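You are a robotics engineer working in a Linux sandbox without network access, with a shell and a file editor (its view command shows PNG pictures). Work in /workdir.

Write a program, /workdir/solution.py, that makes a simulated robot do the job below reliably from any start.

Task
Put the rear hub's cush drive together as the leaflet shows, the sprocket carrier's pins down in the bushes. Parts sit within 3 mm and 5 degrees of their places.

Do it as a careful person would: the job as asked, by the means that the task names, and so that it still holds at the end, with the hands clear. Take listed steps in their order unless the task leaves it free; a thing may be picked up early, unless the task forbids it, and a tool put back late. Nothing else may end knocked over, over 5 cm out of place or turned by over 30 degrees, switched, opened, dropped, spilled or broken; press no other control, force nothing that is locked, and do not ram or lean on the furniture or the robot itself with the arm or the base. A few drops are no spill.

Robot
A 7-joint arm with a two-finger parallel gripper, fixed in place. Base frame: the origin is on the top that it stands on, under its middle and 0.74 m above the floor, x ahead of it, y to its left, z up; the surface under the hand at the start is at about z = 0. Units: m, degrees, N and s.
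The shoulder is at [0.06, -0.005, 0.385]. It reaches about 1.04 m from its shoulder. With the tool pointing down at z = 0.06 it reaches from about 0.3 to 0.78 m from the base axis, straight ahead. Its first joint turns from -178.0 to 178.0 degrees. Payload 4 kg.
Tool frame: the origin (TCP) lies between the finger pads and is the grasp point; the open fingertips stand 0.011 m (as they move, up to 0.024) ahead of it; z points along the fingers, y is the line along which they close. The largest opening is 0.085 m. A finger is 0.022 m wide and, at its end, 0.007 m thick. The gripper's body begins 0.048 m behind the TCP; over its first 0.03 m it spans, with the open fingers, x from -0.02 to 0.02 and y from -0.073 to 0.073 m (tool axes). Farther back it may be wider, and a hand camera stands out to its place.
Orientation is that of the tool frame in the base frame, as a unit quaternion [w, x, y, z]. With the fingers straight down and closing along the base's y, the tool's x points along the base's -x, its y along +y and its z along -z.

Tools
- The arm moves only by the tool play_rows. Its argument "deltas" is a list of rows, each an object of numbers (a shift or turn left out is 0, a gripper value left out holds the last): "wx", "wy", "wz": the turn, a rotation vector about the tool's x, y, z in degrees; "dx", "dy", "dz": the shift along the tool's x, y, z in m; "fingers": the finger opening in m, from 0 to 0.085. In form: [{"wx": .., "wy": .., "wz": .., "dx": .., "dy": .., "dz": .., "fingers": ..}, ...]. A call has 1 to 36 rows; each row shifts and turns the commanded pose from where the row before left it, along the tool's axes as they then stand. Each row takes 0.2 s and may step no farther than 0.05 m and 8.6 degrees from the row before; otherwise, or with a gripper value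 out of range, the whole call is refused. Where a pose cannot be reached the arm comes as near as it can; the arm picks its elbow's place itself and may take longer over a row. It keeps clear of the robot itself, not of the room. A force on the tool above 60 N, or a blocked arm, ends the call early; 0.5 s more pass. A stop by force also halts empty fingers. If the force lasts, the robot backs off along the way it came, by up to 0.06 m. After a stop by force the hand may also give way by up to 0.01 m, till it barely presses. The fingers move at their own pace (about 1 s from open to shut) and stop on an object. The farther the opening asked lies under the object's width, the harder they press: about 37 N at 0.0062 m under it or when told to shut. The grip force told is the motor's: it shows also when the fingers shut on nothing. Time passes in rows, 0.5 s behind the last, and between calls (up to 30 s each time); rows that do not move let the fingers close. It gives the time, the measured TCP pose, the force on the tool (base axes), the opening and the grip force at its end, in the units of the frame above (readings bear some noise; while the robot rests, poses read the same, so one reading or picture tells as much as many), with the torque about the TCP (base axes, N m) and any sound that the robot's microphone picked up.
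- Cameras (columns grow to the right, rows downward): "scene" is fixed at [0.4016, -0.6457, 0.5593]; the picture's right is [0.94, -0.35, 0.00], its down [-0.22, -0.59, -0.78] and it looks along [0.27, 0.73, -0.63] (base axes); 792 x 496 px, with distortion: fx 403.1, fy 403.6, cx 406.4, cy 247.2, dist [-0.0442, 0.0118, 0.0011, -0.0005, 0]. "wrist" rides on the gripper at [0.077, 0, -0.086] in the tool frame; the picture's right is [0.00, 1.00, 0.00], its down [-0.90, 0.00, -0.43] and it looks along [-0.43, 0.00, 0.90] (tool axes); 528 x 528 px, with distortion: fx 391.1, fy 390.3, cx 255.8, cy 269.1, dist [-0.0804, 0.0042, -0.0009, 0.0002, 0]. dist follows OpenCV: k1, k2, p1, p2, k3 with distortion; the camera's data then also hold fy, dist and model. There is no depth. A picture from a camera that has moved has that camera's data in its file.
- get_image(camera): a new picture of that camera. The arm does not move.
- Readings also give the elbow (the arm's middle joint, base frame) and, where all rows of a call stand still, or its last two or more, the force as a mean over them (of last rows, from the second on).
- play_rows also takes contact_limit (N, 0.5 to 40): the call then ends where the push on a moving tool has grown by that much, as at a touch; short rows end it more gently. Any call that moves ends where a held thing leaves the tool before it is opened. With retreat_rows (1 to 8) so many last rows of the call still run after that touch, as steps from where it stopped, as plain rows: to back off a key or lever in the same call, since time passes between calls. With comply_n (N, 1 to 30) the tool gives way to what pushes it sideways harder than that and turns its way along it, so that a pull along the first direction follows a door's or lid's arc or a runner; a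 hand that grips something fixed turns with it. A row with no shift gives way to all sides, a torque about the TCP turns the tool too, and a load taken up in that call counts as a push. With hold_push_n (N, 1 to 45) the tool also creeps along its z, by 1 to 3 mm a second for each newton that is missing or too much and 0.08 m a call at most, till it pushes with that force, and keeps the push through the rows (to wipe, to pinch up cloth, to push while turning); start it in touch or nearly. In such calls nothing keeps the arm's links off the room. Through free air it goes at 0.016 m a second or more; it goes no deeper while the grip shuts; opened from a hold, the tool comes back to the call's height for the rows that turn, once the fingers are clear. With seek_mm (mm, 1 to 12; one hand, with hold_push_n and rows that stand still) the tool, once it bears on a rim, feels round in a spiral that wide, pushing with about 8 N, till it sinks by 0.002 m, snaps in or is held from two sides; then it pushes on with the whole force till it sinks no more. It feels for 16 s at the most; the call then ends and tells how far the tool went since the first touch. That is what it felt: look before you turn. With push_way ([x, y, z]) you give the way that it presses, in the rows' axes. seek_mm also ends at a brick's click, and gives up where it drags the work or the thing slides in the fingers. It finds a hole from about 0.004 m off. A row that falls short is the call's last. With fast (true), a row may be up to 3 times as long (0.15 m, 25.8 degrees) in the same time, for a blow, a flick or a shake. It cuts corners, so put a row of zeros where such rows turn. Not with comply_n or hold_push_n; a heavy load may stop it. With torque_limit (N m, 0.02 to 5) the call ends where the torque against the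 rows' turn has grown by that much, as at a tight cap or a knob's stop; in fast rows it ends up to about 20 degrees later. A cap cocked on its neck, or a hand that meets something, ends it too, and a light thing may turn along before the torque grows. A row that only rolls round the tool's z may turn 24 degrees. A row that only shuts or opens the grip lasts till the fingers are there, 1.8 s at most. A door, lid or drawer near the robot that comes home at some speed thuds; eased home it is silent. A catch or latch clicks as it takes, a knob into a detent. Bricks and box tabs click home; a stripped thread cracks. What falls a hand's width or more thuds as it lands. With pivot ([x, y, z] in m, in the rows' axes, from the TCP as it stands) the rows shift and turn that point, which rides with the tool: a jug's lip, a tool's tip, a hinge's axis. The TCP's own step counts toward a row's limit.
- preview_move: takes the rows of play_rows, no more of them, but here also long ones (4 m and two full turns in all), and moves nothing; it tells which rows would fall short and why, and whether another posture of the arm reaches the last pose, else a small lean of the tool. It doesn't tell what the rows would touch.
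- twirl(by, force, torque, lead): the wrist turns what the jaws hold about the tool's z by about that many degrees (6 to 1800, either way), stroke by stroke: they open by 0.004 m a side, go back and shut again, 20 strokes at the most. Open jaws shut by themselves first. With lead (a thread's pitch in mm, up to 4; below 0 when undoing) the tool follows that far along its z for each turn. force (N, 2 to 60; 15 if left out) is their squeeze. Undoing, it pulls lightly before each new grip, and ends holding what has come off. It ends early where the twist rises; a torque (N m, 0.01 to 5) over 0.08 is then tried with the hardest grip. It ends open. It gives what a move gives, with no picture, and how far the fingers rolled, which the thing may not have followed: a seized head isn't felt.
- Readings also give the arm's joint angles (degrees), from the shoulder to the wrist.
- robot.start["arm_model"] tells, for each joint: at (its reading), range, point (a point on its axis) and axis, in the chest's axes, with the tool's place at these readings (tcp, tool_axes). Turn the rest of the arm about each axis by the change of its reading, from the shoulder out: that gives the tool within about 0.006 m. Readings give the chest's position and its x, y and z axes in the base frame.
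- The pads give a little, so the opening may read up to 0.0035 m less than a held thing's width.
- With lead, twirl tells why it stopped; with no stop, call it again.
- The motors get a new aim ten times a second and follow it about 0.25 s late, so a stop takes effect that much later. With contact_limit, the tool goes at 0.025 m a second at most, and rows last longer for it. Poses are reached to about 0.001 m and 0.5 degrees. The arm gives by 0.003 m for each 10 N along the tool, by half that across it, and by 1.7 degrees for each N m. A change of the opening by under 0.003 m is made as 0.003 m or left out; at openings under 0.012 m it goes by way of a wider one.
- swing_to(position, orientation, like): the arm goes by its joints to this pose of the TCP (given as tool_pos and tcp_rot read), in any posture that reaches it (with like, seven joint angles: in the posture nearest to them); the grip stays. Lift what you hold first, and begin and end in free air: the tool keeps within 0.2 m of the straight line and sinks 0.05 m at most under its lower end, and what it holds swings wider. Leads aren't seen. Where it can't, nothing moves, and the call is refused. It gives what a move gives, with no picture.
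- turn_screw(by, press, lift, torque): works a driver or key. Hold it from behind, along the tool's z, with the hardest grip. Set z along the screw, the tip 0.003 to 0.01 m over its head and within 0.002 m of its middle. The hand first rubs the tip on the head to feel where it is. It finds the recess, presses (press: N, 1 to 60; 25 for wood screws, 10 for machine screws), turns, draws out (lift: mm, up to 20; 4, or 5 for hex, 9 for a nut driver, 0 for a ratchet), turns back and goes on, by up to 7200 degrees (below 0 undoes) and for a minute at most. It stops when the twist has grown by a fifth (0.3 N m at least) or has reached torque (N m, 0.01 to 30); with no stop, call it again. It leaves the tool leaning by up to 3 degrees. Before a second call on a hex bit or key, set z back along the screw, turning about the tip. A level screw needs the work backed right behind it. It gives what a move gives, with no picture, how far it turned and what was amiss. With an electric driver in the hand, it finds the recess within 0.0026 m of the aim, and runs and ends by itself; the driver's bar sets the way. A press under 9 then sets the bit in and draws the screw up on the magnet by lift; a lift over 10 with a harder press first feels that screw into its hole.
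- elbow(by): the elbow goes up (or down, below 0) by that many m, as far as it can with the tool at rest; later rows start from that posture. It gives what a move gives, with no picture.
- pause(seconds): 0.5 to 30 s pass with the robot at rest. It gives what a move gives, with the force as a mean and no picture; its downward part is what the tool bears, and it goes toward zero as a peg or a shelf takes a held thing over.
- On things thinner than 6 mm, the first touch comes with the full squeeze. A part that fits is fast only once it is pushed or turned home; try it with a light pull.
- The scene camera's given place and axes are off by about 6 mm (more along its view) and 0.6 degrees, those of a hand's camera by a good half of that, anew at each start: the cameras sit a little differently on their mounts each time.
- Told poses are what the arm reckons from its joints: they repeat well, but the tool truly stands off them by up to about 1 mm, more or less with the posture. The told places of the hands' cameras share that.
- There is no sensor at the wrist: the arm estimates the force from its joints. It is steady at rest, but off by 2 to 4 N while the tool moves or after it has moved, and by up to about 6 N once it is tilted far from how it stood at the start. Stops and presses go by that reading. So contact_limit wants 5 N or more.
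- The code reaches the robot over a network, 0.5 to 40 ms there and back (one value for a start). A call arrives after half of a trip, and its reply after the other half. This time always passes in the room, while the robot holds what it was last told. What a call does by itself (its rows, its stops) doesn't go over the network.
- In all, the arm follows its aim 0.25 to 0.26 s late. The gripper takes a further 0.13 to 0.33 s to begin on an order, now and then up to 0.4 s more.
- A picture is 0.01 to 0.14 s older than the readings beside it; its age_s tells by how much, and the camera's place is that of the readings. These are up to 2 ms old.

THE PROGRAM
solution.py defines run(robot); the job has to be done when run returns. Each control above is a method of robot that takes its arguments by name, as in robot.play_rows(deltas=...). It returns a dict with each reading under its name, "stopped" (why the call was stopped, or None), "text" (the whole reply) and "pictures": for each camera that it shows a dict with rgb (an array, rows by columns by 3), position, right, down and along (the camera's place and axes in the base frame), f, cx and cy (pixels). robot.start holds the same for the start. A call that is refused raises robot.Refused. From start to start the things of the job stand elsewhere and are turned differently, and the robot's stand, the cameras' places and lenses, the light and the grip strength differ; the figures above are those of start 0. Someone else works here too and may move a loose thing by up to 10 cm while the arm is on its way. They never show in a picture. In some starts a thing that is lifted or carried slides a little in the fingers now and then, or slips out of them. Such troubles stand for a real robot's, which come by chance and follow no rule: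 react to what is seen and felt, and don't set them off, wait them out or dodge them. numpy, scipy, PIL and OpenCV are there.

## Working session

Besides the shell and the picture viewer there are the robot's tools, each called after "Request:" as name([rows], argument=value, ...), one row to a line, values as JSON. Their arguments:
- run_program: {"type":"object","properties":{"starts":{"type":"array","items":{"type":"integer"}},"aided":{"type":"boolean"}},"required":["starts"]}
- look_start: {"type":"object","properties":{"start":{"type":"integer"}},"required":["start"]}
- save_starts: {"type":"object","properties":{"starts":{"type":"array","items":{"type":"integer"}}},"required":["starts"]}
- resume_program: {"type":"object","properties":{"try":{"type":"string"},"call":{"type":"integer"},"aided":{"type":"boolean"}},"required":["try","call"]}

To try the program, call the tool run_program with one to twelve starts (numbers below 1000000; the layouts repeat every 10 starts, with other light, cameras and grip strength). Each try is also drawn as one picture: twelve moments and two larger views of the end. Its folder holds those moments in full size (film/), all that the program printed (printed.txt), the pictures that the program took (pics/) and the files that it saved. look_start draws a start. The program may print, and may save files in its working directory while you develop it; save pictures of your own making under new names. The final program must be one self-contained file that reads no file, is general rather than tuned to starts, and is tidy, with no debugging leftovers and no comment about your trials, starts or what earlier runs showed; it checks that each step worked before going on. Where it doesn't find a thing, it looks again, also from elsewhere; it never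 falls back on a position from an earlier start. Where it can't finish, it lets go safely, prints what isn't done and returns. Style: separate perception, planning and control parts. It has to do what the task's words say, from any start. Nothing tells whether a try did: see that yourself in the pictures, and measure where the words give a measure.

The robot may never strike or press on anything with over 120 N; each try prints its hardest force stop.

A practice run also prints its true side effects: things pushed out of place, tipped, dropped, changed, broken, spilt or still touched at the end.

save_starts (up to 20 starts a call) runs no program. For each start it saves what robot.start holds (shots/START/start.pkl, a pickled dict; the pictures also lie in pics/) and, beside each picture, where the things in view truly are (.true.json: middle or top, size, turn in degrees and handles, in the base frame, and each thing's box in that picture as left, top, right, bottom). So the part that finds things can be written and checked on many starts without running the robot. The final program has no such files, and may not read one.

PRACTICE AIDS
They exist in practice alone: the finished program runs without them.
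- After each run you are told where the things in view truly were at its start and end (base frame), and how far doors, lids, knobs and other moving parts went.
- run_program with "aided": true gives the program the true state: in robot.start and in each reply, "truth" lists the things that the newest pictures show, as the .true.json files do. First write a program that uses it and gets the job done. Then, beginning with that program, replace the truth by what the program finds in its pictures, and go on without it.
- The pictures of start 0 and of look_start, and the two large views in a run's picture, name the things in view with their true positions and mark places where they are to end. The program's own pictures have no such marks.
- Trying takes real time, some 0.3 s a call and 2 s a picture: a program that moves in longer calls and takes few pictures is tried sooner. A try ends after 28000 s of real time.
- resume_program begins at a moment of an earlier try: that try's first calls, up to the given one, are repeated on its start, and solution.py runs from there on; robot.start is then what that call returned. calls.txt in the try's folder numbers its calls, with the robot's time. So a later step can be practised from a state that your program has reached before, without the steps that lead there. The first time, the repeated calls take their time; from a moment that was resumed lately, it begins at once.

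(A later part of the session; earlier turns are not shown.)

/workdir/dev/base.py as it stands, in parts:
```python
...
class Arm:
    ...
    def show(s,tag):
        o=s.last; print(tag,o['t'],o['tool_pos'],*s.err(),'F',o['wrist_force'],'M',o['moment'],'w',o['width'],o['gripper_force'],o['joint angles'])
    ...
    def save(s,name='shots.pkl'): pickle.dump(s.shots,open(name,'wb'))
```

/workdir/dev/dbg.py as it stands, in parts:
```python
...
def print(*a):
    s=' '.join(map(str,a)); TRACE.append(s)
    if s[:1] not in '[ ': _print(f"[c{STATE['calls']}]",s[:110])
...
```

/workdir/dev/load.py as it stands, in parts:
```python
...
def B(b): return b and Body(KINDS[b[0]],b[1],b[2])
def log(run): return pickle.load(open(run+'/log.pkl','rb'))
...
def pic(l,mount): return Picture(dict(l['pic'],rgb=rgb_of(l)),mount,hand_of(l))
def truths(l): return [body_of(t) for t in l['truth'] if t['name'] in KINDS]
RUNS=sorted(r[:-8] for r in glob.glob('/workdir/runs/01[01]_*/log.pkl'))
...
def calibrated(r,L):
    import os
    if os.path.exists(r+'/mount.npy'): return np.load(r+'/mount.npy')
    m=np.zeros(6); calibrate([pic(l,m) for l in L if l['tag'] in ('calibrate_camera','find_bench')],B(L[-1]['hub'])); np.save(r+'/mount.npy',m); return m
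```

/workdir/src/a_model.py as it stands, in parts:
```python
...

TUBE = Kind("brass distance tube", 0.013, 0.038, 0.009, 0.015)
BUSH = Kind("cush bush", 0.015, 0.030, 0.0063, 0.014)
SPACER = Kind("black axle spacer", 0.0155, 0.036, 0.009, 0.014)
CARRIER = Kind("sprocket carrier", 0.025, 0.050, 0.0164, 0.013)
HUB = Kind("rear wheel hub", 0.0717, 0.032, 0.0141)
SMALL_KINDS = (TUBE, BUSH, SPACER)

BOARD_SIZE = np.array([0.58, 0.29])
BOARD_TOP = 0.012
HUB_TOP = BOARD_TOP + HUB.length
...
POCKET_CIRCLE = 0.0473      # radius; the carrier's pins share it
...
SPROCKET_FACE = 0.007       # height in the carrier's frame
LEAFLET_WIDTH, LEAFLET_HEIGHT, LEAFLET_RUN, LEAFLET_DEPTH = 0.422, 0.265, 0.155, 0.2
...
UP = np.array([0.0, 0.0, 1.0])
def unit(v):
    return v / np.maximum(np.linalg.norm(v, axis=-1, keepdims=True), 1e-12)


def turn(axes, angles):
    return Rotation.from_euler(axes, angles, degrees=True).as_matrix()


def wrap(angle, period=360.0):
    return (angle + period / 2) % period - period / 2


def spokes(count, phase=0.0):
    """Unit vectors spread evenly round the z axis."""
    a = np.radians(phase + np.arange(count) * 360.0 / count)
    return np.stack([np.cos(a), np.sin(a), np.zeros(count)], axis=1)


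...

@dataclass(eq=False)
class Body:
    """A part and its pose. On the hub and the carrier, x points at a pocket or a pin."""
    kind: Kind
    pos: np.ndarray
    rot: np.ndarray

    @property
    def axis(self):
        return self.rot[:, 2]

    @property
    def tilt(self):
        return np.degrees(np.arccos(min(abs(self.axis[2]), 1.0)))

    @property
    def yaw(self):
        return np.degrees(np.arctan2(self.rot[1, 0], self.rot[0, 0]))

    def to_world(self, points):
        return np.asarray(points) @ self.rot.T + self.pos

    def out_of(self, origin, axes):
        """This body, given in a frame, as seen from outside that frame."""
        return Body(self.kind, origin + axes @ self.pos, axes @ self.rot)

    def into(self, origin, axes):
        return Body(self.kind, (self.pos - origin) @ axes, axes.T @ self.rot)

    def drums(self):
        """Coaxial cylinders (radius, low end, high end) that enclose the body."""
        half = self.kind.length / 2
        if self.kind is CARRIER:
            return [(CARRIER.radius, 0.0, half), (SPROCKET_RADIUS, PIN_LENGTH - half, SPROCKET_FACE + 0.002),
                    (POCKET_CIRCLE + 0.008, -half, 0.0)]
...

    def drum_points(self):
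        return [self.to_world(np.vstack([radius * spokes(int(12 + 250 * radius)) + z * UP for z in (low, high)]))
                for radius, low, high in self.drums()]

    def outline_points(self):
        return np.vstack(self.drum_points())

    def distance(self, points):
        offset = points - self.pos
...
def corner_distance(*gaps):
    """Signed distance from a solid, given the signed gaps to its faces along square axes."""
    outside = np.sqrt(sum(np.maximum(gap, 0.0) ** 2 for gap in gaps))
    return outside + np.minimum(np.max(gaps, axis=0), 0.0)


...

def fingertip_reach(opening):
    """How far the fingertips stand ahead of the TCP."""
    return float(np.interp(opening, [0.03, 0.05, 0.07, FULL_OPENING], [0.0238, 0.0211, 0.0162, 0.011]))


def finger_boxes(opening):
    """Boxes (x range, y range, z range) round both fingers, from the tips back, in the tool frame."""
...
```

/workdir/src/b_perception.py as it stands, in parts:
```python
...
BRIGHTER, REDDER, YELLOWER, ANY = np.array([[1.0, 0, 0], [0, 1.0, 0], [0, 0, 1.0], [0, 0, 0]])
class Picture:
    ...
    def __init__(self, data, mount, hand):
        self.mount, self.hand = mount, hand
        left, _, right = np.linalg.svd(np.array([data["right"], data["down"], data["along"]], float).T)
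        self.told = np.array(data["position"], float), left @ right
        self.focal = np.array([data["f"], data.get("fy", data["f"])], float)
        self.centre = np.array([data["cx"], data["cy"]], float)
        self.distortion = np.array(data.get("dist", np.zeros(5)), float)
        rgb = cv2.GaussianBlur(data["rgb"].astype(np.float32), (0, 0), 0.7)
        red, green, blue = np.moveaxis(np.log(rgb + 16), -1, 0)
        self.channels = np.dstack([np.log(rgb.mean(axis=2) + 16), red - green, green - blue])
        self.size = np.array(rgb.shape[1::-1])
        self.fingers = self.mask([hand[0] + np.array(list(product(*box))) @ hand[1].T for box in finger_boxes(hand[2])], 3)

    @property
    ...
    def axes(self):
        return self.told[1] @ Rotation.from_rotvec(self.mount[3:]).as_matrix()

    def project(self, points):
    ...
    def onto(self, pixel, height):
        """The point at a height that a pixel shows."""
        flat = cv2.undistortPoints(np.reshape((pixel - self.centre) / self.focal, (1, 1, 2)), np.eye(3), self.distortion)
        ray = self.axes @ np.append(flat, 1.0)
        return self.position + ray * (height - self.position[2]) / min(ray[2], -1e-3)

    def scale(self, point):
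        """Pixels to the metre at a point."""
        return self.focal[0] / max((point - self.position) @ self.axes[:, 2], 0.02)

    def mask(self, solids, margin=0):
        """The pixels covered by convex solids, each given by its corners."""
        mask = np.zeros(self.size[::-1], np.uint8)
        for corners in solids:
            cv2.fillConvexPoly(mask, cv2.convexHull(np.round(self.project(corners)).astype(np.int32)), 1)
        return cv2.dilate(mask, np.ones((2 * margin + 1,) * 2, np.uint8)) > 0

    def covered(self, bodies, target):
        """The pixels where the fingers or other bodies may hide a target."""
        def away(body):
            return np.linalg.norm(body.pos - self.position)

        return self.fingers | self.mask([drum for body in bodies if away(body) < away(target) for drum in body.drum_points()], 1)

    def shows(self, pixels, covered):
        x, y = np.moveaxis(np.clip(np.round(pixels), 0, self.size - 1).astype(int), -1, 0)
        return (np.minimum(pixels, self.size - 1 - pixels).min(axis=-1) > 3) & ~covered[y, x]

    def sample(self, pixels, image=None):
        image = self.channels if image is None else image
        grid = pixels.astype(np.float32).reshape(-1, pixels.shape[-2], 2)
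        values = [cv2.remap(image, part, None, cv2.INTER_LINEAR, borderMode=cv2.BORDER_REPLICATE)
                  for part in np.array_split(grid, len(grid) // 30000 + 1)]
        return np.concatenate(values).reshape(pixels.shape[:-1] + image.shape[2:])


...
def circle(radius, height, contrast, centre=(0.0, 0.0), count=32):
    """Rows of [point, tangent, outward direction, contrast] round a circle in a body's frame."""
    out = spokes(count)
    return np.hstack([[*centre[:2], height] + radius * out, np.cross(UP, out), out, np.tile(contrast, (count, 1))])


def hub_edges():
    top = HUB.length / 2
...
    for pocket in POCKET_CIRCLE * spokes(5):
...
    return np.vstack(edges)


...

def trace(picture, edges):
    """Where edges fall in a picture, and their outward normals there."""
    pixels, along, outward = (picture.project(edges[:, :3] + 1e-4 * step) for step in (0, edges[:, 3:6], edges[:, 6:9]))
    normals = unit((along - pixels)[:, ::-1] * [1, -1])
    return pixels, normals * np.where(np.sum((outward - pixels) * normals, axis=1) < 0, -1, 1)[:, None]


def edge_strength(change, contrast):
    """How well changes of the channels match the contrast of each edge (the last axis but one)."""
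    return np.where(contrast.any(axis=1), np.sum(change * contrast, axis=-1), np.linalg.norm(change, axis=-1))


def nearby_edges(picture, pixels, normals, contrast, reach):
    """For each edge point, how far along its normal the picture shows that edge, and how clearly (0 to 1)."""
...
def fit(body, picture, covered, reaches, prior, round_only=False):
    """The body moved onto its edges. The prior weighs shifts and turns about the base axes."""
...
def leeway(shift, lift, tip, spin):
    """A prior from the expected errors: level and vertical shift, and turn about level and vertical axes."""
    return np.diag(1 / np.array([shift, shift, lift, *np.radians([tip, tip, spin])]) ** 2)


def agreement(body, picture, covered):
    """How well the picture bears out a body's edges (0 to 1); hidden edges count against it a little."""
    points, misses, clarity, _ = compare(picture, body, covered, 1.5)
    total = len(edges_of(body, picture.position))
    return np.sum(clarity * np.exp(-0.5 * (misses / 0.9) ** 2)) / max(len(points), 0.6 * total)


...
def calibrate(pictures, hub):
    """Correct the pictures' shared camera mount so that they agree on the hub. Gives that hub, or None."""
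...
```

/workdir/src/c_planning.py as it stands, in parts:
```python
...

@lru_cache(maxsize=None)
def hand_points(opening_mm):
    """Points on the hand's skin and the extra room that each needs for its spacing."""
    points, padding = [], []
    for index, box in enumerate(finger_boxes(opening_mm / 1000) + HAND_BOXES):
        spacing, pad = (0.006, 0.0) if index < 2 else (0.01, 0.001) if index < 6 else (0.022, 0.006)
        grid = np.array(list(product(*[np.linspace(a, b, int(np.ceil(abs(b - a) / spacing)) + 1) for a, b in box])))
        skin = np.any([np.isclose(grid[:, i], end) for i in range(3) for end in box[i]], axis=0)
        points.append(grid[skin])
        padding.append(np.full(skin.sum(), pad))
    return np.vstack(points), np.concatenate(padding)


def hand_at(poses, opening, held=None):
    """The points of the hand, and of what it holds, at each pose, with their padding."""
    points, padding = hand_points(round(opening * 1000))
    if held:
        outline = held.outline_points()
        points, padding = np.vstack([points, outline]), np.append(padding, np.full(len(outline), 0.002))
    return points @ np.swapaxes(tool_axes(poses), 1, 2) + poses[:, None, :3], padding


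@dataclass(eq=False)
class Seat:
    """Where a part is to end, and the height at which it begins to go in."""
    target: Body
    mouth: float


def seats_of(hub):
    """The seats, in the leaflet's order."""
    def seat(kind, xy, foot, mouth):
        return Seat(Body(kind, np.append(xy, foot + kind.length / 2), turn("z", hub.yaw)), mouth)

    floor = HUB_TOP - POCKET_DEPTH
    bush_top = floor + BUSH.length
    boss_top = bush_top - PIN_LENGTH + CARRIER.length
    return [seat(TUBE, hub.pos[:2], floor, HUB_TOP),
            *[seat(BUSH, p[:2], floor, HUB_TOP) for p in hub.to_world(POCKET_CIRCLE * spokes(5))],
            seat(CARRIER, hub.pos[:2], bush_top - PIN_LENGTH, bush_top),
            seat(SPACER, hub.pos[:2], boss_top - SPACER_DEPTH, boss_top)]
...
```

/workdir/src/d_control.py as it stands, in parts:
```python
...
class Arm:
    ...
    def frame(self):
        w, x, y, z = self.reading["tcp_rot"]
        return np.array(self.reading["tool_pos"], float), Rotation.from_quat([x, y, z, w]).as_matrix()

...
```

View /workdir/pics/sheet.png

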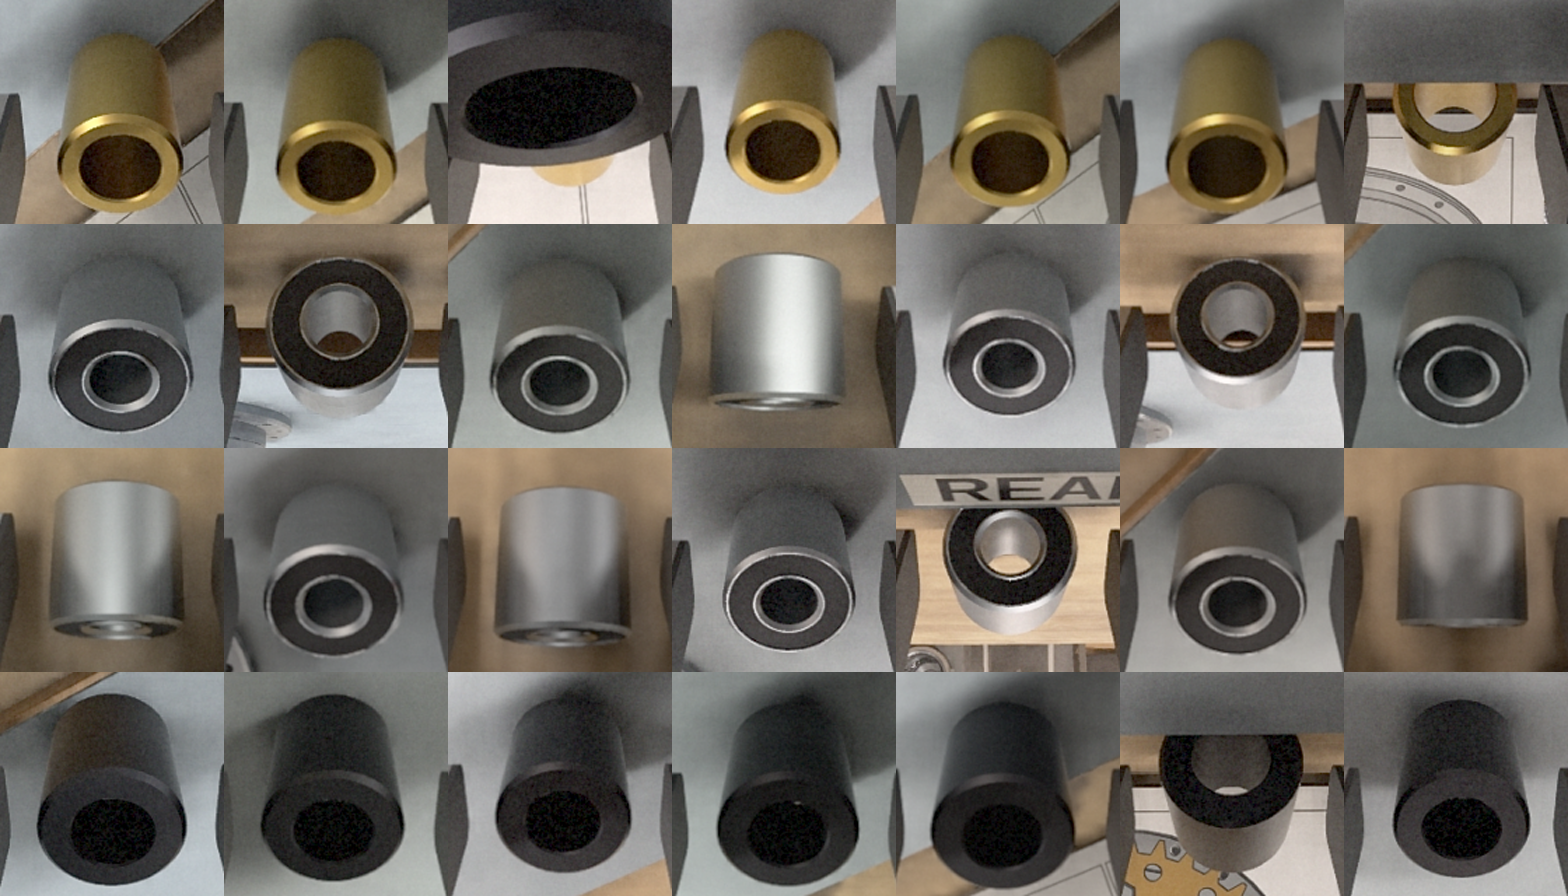

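```bash
cd /workdir && python3 - <<'E'
p='src/b_perception.py'; s=open(p).read()
a=s.index("def hub_edges"); b=s.index("def trace")
s=s[:a]+'''@lru_cache(maxsize=None)
def face_edges(kind):
    """The edges on a part's top face."""
    top = kind.length / 2
    if kind is HUB:
        edges = [circle(0.0227, top, -REDDER), circle(0.0174, top, REDDER),
                 circle(0.0668, top, BRIGHTER, count=60), circle(HUB.radius, top, -BRIGHTER, count=60)]
        for pocket in POCKET_CIRCLE * spokes(5):
            edges += [circle(0.0165, top, BRIGHTER, pocket, 24), circle(0.0202, top, -BRIGHTER, pocket, 24)]
    elif kind is CARRIER:
        edges = [circle(0.0238, top, ANY), circle(kind.bore, top, BRIGHTER), circle(0.0496, SPROCKET_FACE, YELLOWER, count=60)]
        edges += [circle(0.0037, SPROCKET_FACE, YELLOWER, hole, 8) for hole in 0.0654 * spokes(15)]
        edges += [circle(0.0056, SPROCKET_FACE + 0.004, YELLOWER, bolt, 18) for bolt in 0.054 * spokes(5, 36)]
    elif kind is BUSH:
        edges = [circle(0.0133, top, BRIGHTER, count=36), circle(0.0076, top, -BRIGHTER, count=20),
                 circle(kind.bore, top, BRIGHTER, count=12)]
    else:
        edges = [circle(kind.bore, top, ANY, count=20)]
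    return np.vstack(edges)


def cylinder_edges(kind, eye):
    """The edges of a small part for an eye at or above its mid-height, in its own frame."""
    contrast = {TUBE: -YELLOWER, BUSH: ANY, SPACER: BRIGHTER}[kind]
    half, away = kind.length / 2 - CHAMFER, max(np.hypot(*eye[:2]), 1e-6)
    face_on = (eye[2] - half) / np.hypot(away, eye[2] - half)
    edges = [face_edges(kind)] if face_on > 0.3 else []
    for end in (1, -1):
        rim = circle(kind.radius, end * half, contrast)
        side_seen = rim[:, 6:9] @ eye > kind.radius
        rim[side_seen, 6:9] = end * UP
        rim[~side_seen, 6:9] -= UP
        if end < 0 or kind is not BUSH or face_on <= 0.3:
            edges.append(rim[side_seen != (end * eye[2] > half)])
    if away > kind.radius:
        for side in (1, -1):
            out = spokes(1, np.degrees(np.arctan2(eye[1], eye[0]) + side * np.arccos(kind.radius / away)))[0]
            count = int(11 * np.sqrt(1 - face_on ** 2))
            edges += [np.r_[kind.radius * out + z * UP, UP, out, contrast] for z in np.linspace(-half, half, count + 2)[1:-1]]
    return np.vstack(edges)


def facing(body, eye):
    """A small part's frame with z towards the end that is nearer to an eye."""
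    return body.rot if (eye - body.pos) @ body.axis >= 0 else body.rot * [1, -1, -1]


def edges_of(body, eye):
    """The edges that a body shows to an eye, in the base frame."""
    if body.kind in SMALL_KINDS:
        rot = facing(body, eye)
        edges = cylinder_edges(body.kind, (eye - body.pos) @ rot)
    else:
        rot, edges = body.rot, face_edges(body.kind)
    return np.hstack([body.pos + edges[:, :3] @ rot.T, edges[:, 3:6] @ rot.T, edges[:, 6:9] @ rot.T, edges[:, 9:]])


def skin_of(body, eye):
    """Points on a small part's visible side and on its visible face."""
    kind, rot = body.kind, facing(body, eye)
    eye = (eye - body.pos) @ rot
    out = spokes(5 * 12, np.degrees(np.arctan2(eye[1], eye[0])))[[-8, -4, 0, 4, 8]]
    side = np.vstack([kind.radius * out + z * kind.length * UP for z in (-0.25, 0.0, 0.25)])
    face = (kind.radius + kind.bore) / 2 * spokes(12) + kind.length / 2 * UP
    face_on = unit(eye - kind.length / 2 * UP)[2]
    return body.pos + side[:15 * (face_on < 0.96)] @ rot.T, body.pos + face[:12 * (face_on > 0.3)] @ rot.T


'''+s[b:]
open(p,'w').write(s)
p='src/a_model.py'; s=open(p).read()
s=s.replace("BOARD_SIZE =","CHAMFER = 0.001\nBOARD_SIZE =")
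open(p,'w').write(s)
E
cat > /tmp/t6.py <<'E'
exec(open('/workdir/dev/load.py').read())
rows=[]; rad={}
for r in RUNS:
    L=log(r); m=calibrated(r,L); hub=B(L[-1]['hub'])
    h=calibrate([pic(l,m.copy()) for l in L[:0]] or [pic(l,mm) for mm in [m.copy()] for l in L if l['tag'] in ('calibrate_camera','find_bench')],hub); off=h.pos-hub.pos
    for i,l in enumerate(L):
        p=pic(l,m); T=truths(l)
        for b in T:
            if b.kind not in SMALL_KINDS or (l['held'] and np.linalg.norm(b.pos-l['pos'])<.035) or np.linalg.norm((b.pos-hub.pos)[:2])<.07: continue
            b=Body(b.kind,b.pos+off,b.rot); cov=p.covered([o for o in T if np.linalg.norm(o.pos-b.pos)>.01],b)
            if p.shows(p.project(b.outline_points()),cov).mean()<.95: continue
            f=fit(b,p,cov,(4,3,2,1.5),leeway(.004,.0005,.01,5 if b.tilt>45 else 1)); a=agreement(f,p,cov)
            side,face=skin_of(f,p.position); u=p.project(f.pos); ring=u+spokes(24)[:,:2]*p.scale(f.pos)*.035
            med=lambda px:np.median(p.sample(px),axis=0) if len(px) else np.full(3,np.nan)
            ring=ring[p.shows(ring,p.fingers)]
            rows.append([SMALL_KINDS.index(b.kind),b.tilt>45,np.linalg.norm(b.pos-p.position),a,np.linalg.norm(f.pos-b.pos)*1e3,*med(p.project(side)),*med(p.project(face)),*med(ring),np.median(p.channels[...,0][~p.fingers]),np.median(p.channels[...,0][p.fingers])])
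            if np.linalg.norm(b.pos-p.position)<.15 and a>.3:
                e=edges_of(f,p.position); px,n=trace(p,e); ms,cl=nearby_edges(p,px,n,e[:,9:],2); loc=(e[:,:3]-f.pos)@facing(f,p.position); rr=np.hypot(loc[:,0],loc[:,1])
                for k in range(len(e)):
                    if cl[k]>.3: rad.setdefault((b.kind.name[:5],round(rr[k]*1e3,1),int(np.sign(loc[k,2])) if abs(loc[k,2])>b.kind.length/2-.0011 else 0),[]).append(ms[k]/p.scale(f.pos)*1e3)
R=np.array(rows,float); np.save('/tmp/stats.npy',R)
for k in sorted(rad): print(k,np.median(rad[k]).round(2),len(rad[k]))
q=lambda v:np.nanpercentile(v,[2,15,50,85,98]).round(2)
for k in range(3):
  for ly in (0,1):
    S=R[(R[:,0]==k)&(R[:,1]==ly)]; print(SMALL_KINDS[k].name,'lying' if ly else 'up',len(S))
    print('  agree',q(S[:,3]),'err',q(S[:,4]))
    print('  side L',q(S[:,5]),'rel',q(S[:,5]-S[:,11]),'c1',q(S[:,6]),'c2',q(S[:,7]))
    print('  face L',q(S[:,8]),'rel',q(S[:,8]-S[:,11]),'c1',q(S[:,9]),'c2',q(S[:,10]))
    print('  ring L',q(S[:,11]),'c1',q(S[:,12]),'c2',q(S[:,13]))
print(q(R[:,14]),q(R[:,15]))
E
rm runs/*/mount.npy; python3 /tmp/t6.py 2>&1 | grep -v Warn
```

```text
('black', np.float64(9.0), 1) -0.22 184
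('black', np.float64(15.5), -1) 0.06 119
('black', np.float64(15.5), 0) -0.17 107
('black', np.float64(15.5), 1) -0.06 146
('brass', np.float64(9.0), 1) -0.36 118
('brass', np.float64(13.0), -1) 0.02 98
('brass', np.float64(13.0), 0) -0.34 76
('brass', np.float64(13.0), 1) -0.16 117
('cush ', np.float64(6.3), 1) 0.06 546
('cush ', np.float64(7.6), 1) 0.55 661
('cush ', np.float64(13.3), 1) 0.15 1795
('cush ', np.float64(15.0), -1) -0.02 492
('cush ', np.float64(15.0), 0) -0.0 498
('cush ', np.float64(15.0), 1) -0.14 89
brass distance tube up 34
  agree [0.33 0.35 0.43 0.46 0.5 ] err [0.5  0.62 0.91 2.15 3.13]
  side L [3.81 4.01 4.28 4.42 4.52] rel [-0.99 -0.88 -0.69 -0.56 -0.49] c1 [0.12 0.13 0.15 0.18 0.23] c2 [0.35 0.36 0.4  0.55 0.66]
  face L [4.31 4.49 4.7  4.92 5.34] rel [-0.59 -0.47 -0.28 -0.    0.22] c1 [0.07 0.19 0.23 0.29 0.31] c2 [0.38 0.49 0.6  0.72 0.73]
  ring L [4.73 4.83 4.93 5.09 5.19] c1 [-0.03 -0.03  0.01  0.03  0.05] c2 [-0.    0.01  0.05  0.08  0.09]
brass distance tube lying 8
  agree [0.25 0.27 0.33 0.39 0.4 ] err [0.18 0.23 0.98 1.87 1.95]
  side L [4.51 4.53 4.68 4.82 4.87] rel [-0.62 -0.51 -0.41 -0.04  0.33] c1 [0.2  0.27 0.3  0.32 0.33] c2 [0.32 0.54 0.71 0.75 0.77]
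  face L [3.86 3.95 4.27 4.53 4.57] rel [-0.76 -0.71 -0.64 -0.62 -0.62] c1 [0.23 0.23 0.23 0.25 0.26] c2 [0.37 0.44 0.58 0.64 0.65]
  ring L [4.52 4.71 5.05 5.18 5.32] c1 [0.02 0.07 0.07 0.08 0.08] c2 [0.03 0.05 0.05 0.06 0.07]
cush bush up 185
  agree [0.4  0.45 0.55 0.59 0.63] err [0.13 0.39 0.74 1.32 1.99]
  side L [3.9  4.05 4.31 4.55 4.61] rel [-0.85 -0.65 -0.53 -0.43 -0.36] c1 [-0.08 -0.06 -0.02  0.01  0.17] c2 [-0.04 -0.01  0.01  0.04  0.26]
  face L [3.27 3.47 3.87 4.03 4.12] rel [-1.39 -1.15 -1.03 -0.92 -0.77] c1 [-0.01  0.    0.04  0.07  0.08] c2 [-0.03  0.    0.02  0.04  0.06]
  ring L [4.33 4.61 4.85 5.06 5.14] c1 [-0.05 -0.04 -0.01  0.02  0.21] c2 [-0.03 -0.    0.02  0.05  0.32]
cush bush lying 55
  agree [0.39 0.44 0.51 0.6  0.65] err [0.2  0.45 0.92 2.18 3.16]
  side L [4.55 4.65 4.84 5.02 5.12] rel [-0.35 -0.12 -0.02  0.24  0.63] c1 [-0.03 -0.02  0.03  0.06  0.08] c2 [-0.02 -0.02  0.03  0.04  0.07]
  face L [3.11 3.17 3.46 3.91 4.01] rel [-1.94 -1.75 -1.29 -0.9  -0.8 ] c1 [0.01 0.04 0.07 0.11 0.15] c2 [0.01 0.03 0.07 0.11 0.13]
  ring L [4.39 4.62 4.77 5.   5.21] c1 [0.05 0.18 0.21 0.25 0.28] c2 [0.04 0.23 0.3  0.33 0.35]
black axle spacer up 40
  agree [0.47 0.5  0.58 0.66 0.7 ] err [0.26 0.46 0.74 1.82 2.17]
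  side L [3.21 3.29 3.58 3.96 4.18] rel [-1.85 -1.69 -1.27 -1.05 -0.88] c1 [-0.07 -0.05 -0.03  0.01  0.08] c2 [-0.04 -0.03 -0.    0.03  0.09]
  face L [3.2  3.46 3.69 4.07 4.31] rel [-1.58 -1.47 -1.25 -0.95 -0.76] c1 [-0.02 -0.01  0.02  0.05  0.07] c2 [-0.06 -0.04 -0.    0.01  0.03]
  ring L [4.59 4.8  4.98 5.16 5.23] c1 [-0.06 -0.06 -0.03 -0.01  0.03] c2 [-0.03 -0.01  0.02  0.04  0.05]
black axle spacer lying 10
  agree [0.39 0.41 0.44 0.47 0.52] err [0.14 0.36 0.89 1.49 1.98]
  side L [3.37 3.48 3.68 4.19 4.58] rel [-1.66 -1.55 -1.39 -0.49  0.08] c1 [0.08 0.08 0.1  0.11 0.13] c2 [-0.    0.03  0.05  0.11  0.12]
  face L [3.   3.07 3.2  3.68 3.79] rel [-1.63 -1.61 -1.49 -1.35 -1.3 ] c1 [-0.    0.01  0.02  0.14  0.17] c2 [-0.    0.01  0.02  0.1   0.11]
  ring L [4.49 4.65 4.94 5.12 5.17] c1 [0.02 0.05 0.08 0.09 0.1 ] c2 [0.03 0.04 0.08 0.1  0.11]
[4.56 4.71 4.95 5.06 5.12] [3.5  3.66 3.8  3.91 4.05]
```

```bash
cd /workdir && python3 - <<'E'
p='src/a_model.py'; s=open(p).read()
a=s.index("@dataclass(eq=False)\nclass Footprint"); b=s.index("def fingertip_reach")
s=s[:a]+'''@dataclass(eq=False)
class Footprint:
    """A place and a direction on the bench."""
    xy: np.ndarray
    yaw: float

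    def local(self, points):
        return (points - np.append(self.xy, 0.0)) @ turn("z", self.yaw)

    def to_world(self, points):
        return np.asarray(points) @ turn("z", self.yaw).T + np.append(self.xy, 0.0)


class Board(Footprint):
    """The board under the hub: its middle, with x along its length."""

    def margin(self, points):
        """How far inside the outline points lie, seen from above."""
        return -corner_distance(*np.moveaxis(np.abs(self.local(points)[..., :2]) - BOARD_SIZE / 2, -1, 0))

    def distance(self, points):
        return corner_distance(-self.margin(points), points[..., 2] - BOARD_TOP)


class Leaflet(Footprint):
    """The leaflet on its stand: the middle of its foot, with x the way that it leans."""

    def distance(self, points):
        x, y, z = np.moveaxis(self.local(points), -1, 0)
        face = (z * LEAFLET_RUN - x * LEAFLET_HEIGHT) / np.hypot(LEAFLET_RUN, LEAFLET_HEIGHT)
        return np.max([face, np.abs(y) - LEAFLET_WIDTH / 2, z - LEAFLET_HEIGHT], axis=0)


'''+s[b:]
s=s.replace('0.013, 0.038, 0.009,','0.013, 0.038, 0.0086,').replace('0.0155, 0.036, 0.009,','0.0155, 0.036, 0.0088,')
s=s.replace('''    def drum_points(self):
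        return [self.to_world(np.vstack([radius * spokes(int(12 + 250 * radius)) + z * UP for z in (low, high)]))
                for radius, low, high in self.drums()]

    def outline_points(self):
        return np.vstack(self.drum_points())
''','''    def outline_points(self):
        return self.to_world(np.vstack([radius * spokes(int(12 + 250 * radius)) + z * UP
                                        for radius, low, high in self.drums() for z in (low, high)]))
''')
s=s.replace('''def spokes(count''','''def ramp(value, zero, one):
    return np.clip((value - zero) / (one - zero), 0.0, 1.0)


def spokes(count''')
open(p,'w').write(s)

p='src/b_perception.py'; s=open(p).read()
a=s.index("    def mask(self"); b=s.index("    def sample(self")
s=s[:a]+'''    def shows(self, pixels):
        """Which pixels lie within the picture and off the fingers."""
        x, y = np.moveaxis(np.clip(np.round(pixels), 0, self.size - 1).astype(int), -1, 0)
        return (np.minimum(pixels, self.size - 1 - pixels).min(axis=-1) > 3) & (self.fingers[y, x] == 0)

    def sees(self, points, blockers):
        """Which points are in plain view."""
        rays = points + np.geomspace(0.003, 0.1, 14)[:, None, None] * unit(self.position - points)
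        seen = self.shows(self.project(points))
        for blocker in blockers:
            seen &= blocker.distance(rays).min(axis=0) > -0.0005
        return seen

    def in_the_way(self, things, body):
        """Those of the things that might hide some of a body."""
        size = np.linalg.norm(body.outline_points() - body.pos, axis=1).max()
        line = np.linspace(body.pos, self.position, 30)
        return [thing for thing in things if thing is not None and thing is not body and thing.distance(line).min() < size]

'''+s[b:]
s=s.replace('''        self.fingers = self.mask([hand[0] + np.array(list(product(*box))) @ hand[1].T for box in finger_boxes(hand[2])], 3)
''','''        self.fingers = np.zeros(rgb.shape[:2], np.uint8)
        for box in finger_boxes(hand[2]):
            corners = self.project(hand[0] + np.array(list(product(*box))) @ hand[1].T)
            cv2.fillConvexPoly(self.fingers, cv2.convexHull(np.round(corners).astype(np.int32)), 1)
        self.fingers = cv2.dilate(self.fingers, np.ones((5, 5), np.uint8))
''')
s=s.replace("circle(0.0133, top, BRIGHTER, count=36), circle(0.0076,","circle(0.0134, top, BRIGHTER, count=36), circle(0.008,")
a=s.index("def edge_strength")
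s=s[:a]+'''def clarity_of(strength):
    """How sure an edge of some strength is, from 0 to 1."""
    return np.maximum(strength - 0.03, 0) / (np.abs(strength) + 0.1)


def nearby_edges(picture, pixels, normals, contrast, reach):
    """For each edge point, how far along its normal the picture shows that edge, and how clearly."""
    offsets = np.arange(-np.ceil(2 * reach) - 3, np.ceil(2 * reach) + 4) / 2
    profile = picture.sample(pixels + offsets[:, None, None] * normals)
    change, offsets = profile[4:] - profile[:-4], offsets[3:-3, None]
    strength = np.where(contrast.any(axis=1), np.sum(change * contrast, axis=-1), np.linalg.norm(change, axis=-1))
    before, here, after = strength[:-2], strength[1:-1], strength[2:]
    clarity = np.where((here >= before) & (here > after), clarity_of(here), 0)
    places = offsets + np.clip(0.25 * (before - after) / np.minimum(before - 2 * here + after, -1e-6), -0.5, 0.5)
    best = np.argmax(clarity * (1 - 0.4 * (offsets / reach) ** 2), axis=0), np.arange(len(pixels))
    return places[best], clarity[best]


def leeway(shift, lift, tip, spin):
    """A prior from the expected errors: level and vertical shift, and turn about level and vertical axes."""
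    return np.diag(1 / np.array([shift, shift, lift, *np.radians([tip, tip, spin])]) ** 2)


def fit(body, picture, blockers, reach, prior, round_only=False):
    """The body moved onto its edges, which are sought within a reach that shrinks from the given one.

    The prior weighs shifts along, and turns about, the base axes.
    """
    drift, blockers = np.zeros(6), picture.in_the_way(blockers, body)
    for reach in np.geomspace(max(reach * picture.scale(body.pos), 2.5), 1.5, 5):
        edges = edges_of(body, picture.position)
        if round_only:
            edges = edges[np.abs(np.sum((edges[:, :3] - body.pos) * edges[:, 3:6], axis=1)) < 1e-6]
        points, (pixels, normals) = edges[:, :3], trace(picture, edges)
        misses, clarity = nearby_edges(picture, pixels, normals, edges[:, 9:], reach)
        clarity *= picture.sees(points, blockers) / max(reach / 2, 1.0) ** 2
        slopes = np.sum((picture.project(points + 1e-5 * np.eye(3)[:, None]) - pixels) * normals, axis=-1).T * 1e5
        jacobian, step = np.hstack([slopes, np.cross(points - body.pos, slopes)]), np.zeros(6)
        for spread in (reach, reach / 2, reach / 3):
            weights = clarity / (1 + ((misses - jacobian @ step) / spread) ** 2)
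            step = np.linalg.solve((jacobian.T * weights) @ jacobian + prior, jacobian.T @ (weights * misses) - prior @ drift)
        body = Body(body.kind, body.pos + step[:3], Rotation.from_rotvec(step[3:]).as_matrix() @ body.rot)
        drift += step
    return body


def agreement(body, picture, blockers=()):
    """How well the picture bears out a body's edges, from 0 to 1. It takes half of them in view for a full mark."""
    edges = edges_of(body, picture.position)
    misses, clarity = nearby_edges(picture, *trace(picture, edges), edges[:, 9:], 2.0)
    seen = picture.sees(edges[:, :3], picture.in_the_way(blockers, body))
    tolerance = 0.6 + 0.0002 * picture.scale(body.pos)
    return np.sum(seen * clarity * np.exp(-0.5 * (misses / tolerance) ** 2)) / max(seen.sum(), len(edges) / 2)


def fit_spun(body, picture, blockers, reach, prior):
    """Fit a hub or a carrier whose turn about its axis is not known yet."""
    body = fit(body, picture, blockers, reach, prior, round_only=True)
    spun = [Body(body.kind, body.pos, body.rot @ turn("z", spin)) for spin in range(0, 72, 2)]
    return fit(max(spun, key=lambda option: agreement(option, picture)), picture, blockers, 0.002, prior)


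# --- the bench ----------------------------------------------------------------

def rings_in(picture, likeness, height, inner, outer):
    """The middles of level rings of some colour at a height, best first."""
    cell = inner / 8
    steps = np.arange(-0.5, 0.5, cell)
    points = np.stack([*np.meshgrid(steps, steps), np.zeros((len(steps),) * 2)], axis=-1) + picture.onto(picture.centre, height)
    pixels = picture.project(points)
    view = (picture.shows(pixels) * picture.sample(pixels, likeness.astype(np.float32))).astype(np.float32)
    radius = cell * np.hypot(*np.meshgrid(*[np.arange(-int(1.5 * outer / cell), int(1.5 * outer / cell) + 1)] * 2))
    ring = (radius > inner) & (radius < outer)
    rest = (radius < 0.85 * inner) | ((radius > 1.15 * outer) & (radius < 1.5 * outer))
    response = cv2.filter2D(view, -1, (ring / ring.sum() - rest / rest.sum()).astype(np.float32))
    peaks = (response == cv2.dilate(response, np.ones(ring.shape, np.uint8))) & (response > 0.25)
    return points[peaks][np.argsort(-response[peaks])][:4]


def find_hub(picture):
    """The hub, found by the red seal round its centre, or None."""
    _, red, yellow = np.moveaxis(picture.channels, -1, 0)
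    for centre in rings_in(picture, ramp(red - np.maximum(yellow, 0), 0.1, 0.4), HUB_TOP, 0.0174, 0.0227):
        guess = Body(HUB, centre - HUB.length / 2 * UP, np.eye(3))
        hub = fit_spun(guess, picture, [], 0.004, leeway(0.005, 0.005, 0.01, 5))
        if agreement(hub, picture) > 0.27:
            return hub
    return None


def calibrate(pictures, hub):
    """Correct the pictures' shared camera mount so that they agree on the hub. Gives that hub, or None."""
    mount, marks = pictures[0].mount, HUB.length / 2 * UP + 0.05 * spokes(5)
    sightings = []
    for picture in pictures:
        seen = find_hub(picture)
        if seen and np.linalg.norm(seen.pos - hub.pos) < 0.04:
            seen.rot = turn("z", hub.yaw + wrap(seen.yaw - hub.yaw, 72))
            sightings.append((picture, picture.project(seen.to_world(marks))))
    if len(sightings) < 4:
        return None

    def hub_at(x, y, yaw):
        return Body(HUB, np.array([x, y, HUB_TOP - HUB.length / 2]), turn("z", yaw))

    def misses(values):
        mount[:] = values[3:]
        points = hub_at(*values[:3]).to_world(marks)
        return np.concatenate([(picture.project(points) - pixels).ravel() for picture, pixels in sightings]
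                              + [mount / np.repeat([0.004, 0.008], 3)])

    best = least_squares(misses, [*hub.pos[:2], hub.yaw, *mount], x_scale="jac").x
    return hub_at(*best[:3]) if np.abs(misses(best)).max() < 4 else None


def best_place(pictures, likeness, corners, places, band):
    """Among places [x, y, yaw], that of a flat sheet whose rim is more alike inside than outside; and by how much."""
    corners = np.array(corners, float)
    rim, inward = [], []
    for a, b, c in zip(corners, np.roll(corners, -1, axis=0), np.roll(corners, -2, axis=0)):
        rim += list(np.linspace(a, b, int(np.linalg.norm(b - a) / 0.035) + 2)[1:-1])
        inward += [unit(c - b)] * (len(rim) - len(inward))
    pairs = np.array(rim) + band * np.array([1, -1])[:, None, None] * np.array(inward)
    images = [likeness(*np.moveaxis(picture.channels, -1, 0)).astype(np.float32) for picture in pictures]
    scores = []
    for some in np.array_split(places, len(places) // 4000 + 1):
        points = np.einsum("nij,smj->snmi", turn("z", some[:, 2]), pairs) + (some * [1, 1, 0])[:, None]
        gain = count = 0
        for picture, image in zip(pictures, images):
            pixels = picture.project(points)
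            seen, (inside, outside) = picture.shows(pixels).all(axis=0), picture.sample(pixels, image)
            gain, count = gain + np.sum(seen * (inside - outside), axis=1), count + seen.sum(axis=1)
        scores.append(gain / (count + 0.2 * len(rim)))
    scores = np.concatenate(scores)
    return places[np.argmax(scores)], scores.max()


def settle_place(pictures, likeness, corners, places):
    """The best of some coarsely spaced places, refined; None if the sheet does not show."""
    place, score = best_place(pictures, likeness, corners, places, 0.009)
    for step in (0.003, 0.001):
        around = np.array(list(product(range(-4, 5), repeat=3))) * [step, step, 150 * step]
        place, score = best_place(pictures, likeness, corners, place + around, 1.5 * step + 0.001)
    return place if score > 0.25 else None


def places_round(centre, yaws, ahead, aside):
    return np.array([[*(centre[:2] + rot[:2, :2] @ offset), yaw]
                     for yaw, rot in zip(yaws, turn("z", yaws)) for offset in product(ahead, aside)])


def find_board(pictures, hub):
    """The board, by the colour that it has round the hub, or None."""
    colour = np.median([picture.sample(picture.project(hub.pos * [1, 1, 0] + BOARD_TOP * UP + 0.105 * spokes(40))[None])[0]
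                        for picture in pictures], axis=(0, 1))

    def likeness(bright, red, yellow):
        return ramp(np.hypot(red - colour[1], yellow - colour[2]), 0.25, 0.08) * ramp(bright - colour[0], -1.1, -0.7)

    corners = [[x * BOARD_SIZE[0] / 2, y * BOARD_SIZE[1] / 2, BOARD_TOP] for x, y in ((1, 1), (-1, 1), (-1, -1), (1, -1))]
    offsets = np.arange(-0.06, 0.061, 0.01)
    place = settle_place(pictures, likeness, corners, places_round(hub.pos, np.arange(0.0, 180, 2.5), offsets, offsets))
    return None if place is None else Board(place[:2], place[2])


def find_leaflet(pictures, board):
    """The leaflet that faces one of the board's sides, by its white margin, or None."""
    def likeness(bright, red, yellow):
        return ramp(bright - np.median(bright), -0.15, 0.3) * ramp(np.hypot(red, yellow), 0.25, 0.12)

    half = LEAFLET_WIDTH / 2
    corners = [[0, -half, 0], [0, half, 0], [LEAFLET_RUN, half, LEAFLET_HEIGHT], [LEAFLET_RUN, -half, LEAFLET_HEIGHT]]
    places = [places_round(board.xy, board.yaw + 90 * side + np.arange(-8.0, 8.1, 2), BOARD_SIZE[side % 2] / 2
                           + np.arange(0.01, 0.15, 0.008), np.arange(-0.15, 0.151, 0.012)) for side in range(4)]
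    place = settle_place(pictures, likeness, corners, np.vstack(places))
    return None if place is None else Leaflet(place[:2], place[2])
'''
open(p,'w').write(s)
E
cat > /tmp/t7.py <<'E'
exec(open('/workdir/dev/load.py').read())
LAY=json.load(open('/workdir/dev/layouts.json'))
_bp=best_place
def best_place(*a):
    r=_bp(*a); SC.append(round(float(r[1]),2)); return r
ims=[]
for r in RUNS:
    L=log(r); m=calibrated(r,L); hub=B(L[-1]['hub']); P=[pic(l,m) for l in L if l['tag']=='find_bench'][-2:]; SC=[]
    lf=[t for t in LAY[int(r[-1])] if 'leaflet' in t['name']][0]
    t0=time.time(); b=find_board(P,hub); f=find_leaflet(P,b)
    print(r[-8:],((b.xy-hub.pos[:2])*1e3).round(1),round(b.yaw,1),f and ((f.xy-lf['centre'][:2])*1e3).round(1),f and round(wrap(f.yaw-lf['yaw']-90),1),SC,round(time.time()-t0,1))
E
python3 /tmp/t7.py
```

```text
0_start2 [36.  0.] 90.4 [-94.    2.4] 0.2 [0.83, 0.83, 0.56, 0.81, 0.81, 0.71] 0.9
start101 [37. -3.] 89.8 [-92.7  -4.2] 0.1 [0.85, 0.83, 0.63, 0.77, 0.81, 0.69] 0.9
start103 [34.  1.] 90.3 [-96.   3.] 0.3 [0.85, 0.8, 0.57, 0.79, 0.77, 0.7] 0.9
start104 [36. -1.] 89.7 [-94.   -0.9] 0.1 [0.76, 0.76, 0.56, 0.75, 0.82, 0.7] 0.9
start107 [35. -3.] 89.7 [-93.5  -1.9] -0.1 [0.81, 0.8, 0.58, 0.76, 0.76, 0.63] 0.9
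start108 [37. -2.] 89.8 [-92.   -1.5] -0.3 [0.78, 0.78, 0.55, 0.76, 0.76, 0.69] 0.9
start109 [36.  1.] 89.8 [-92.    0.5] 0.0 [0.81, 0.83, 0.62, 0.74, 0.74, 0.61] 0.9
```

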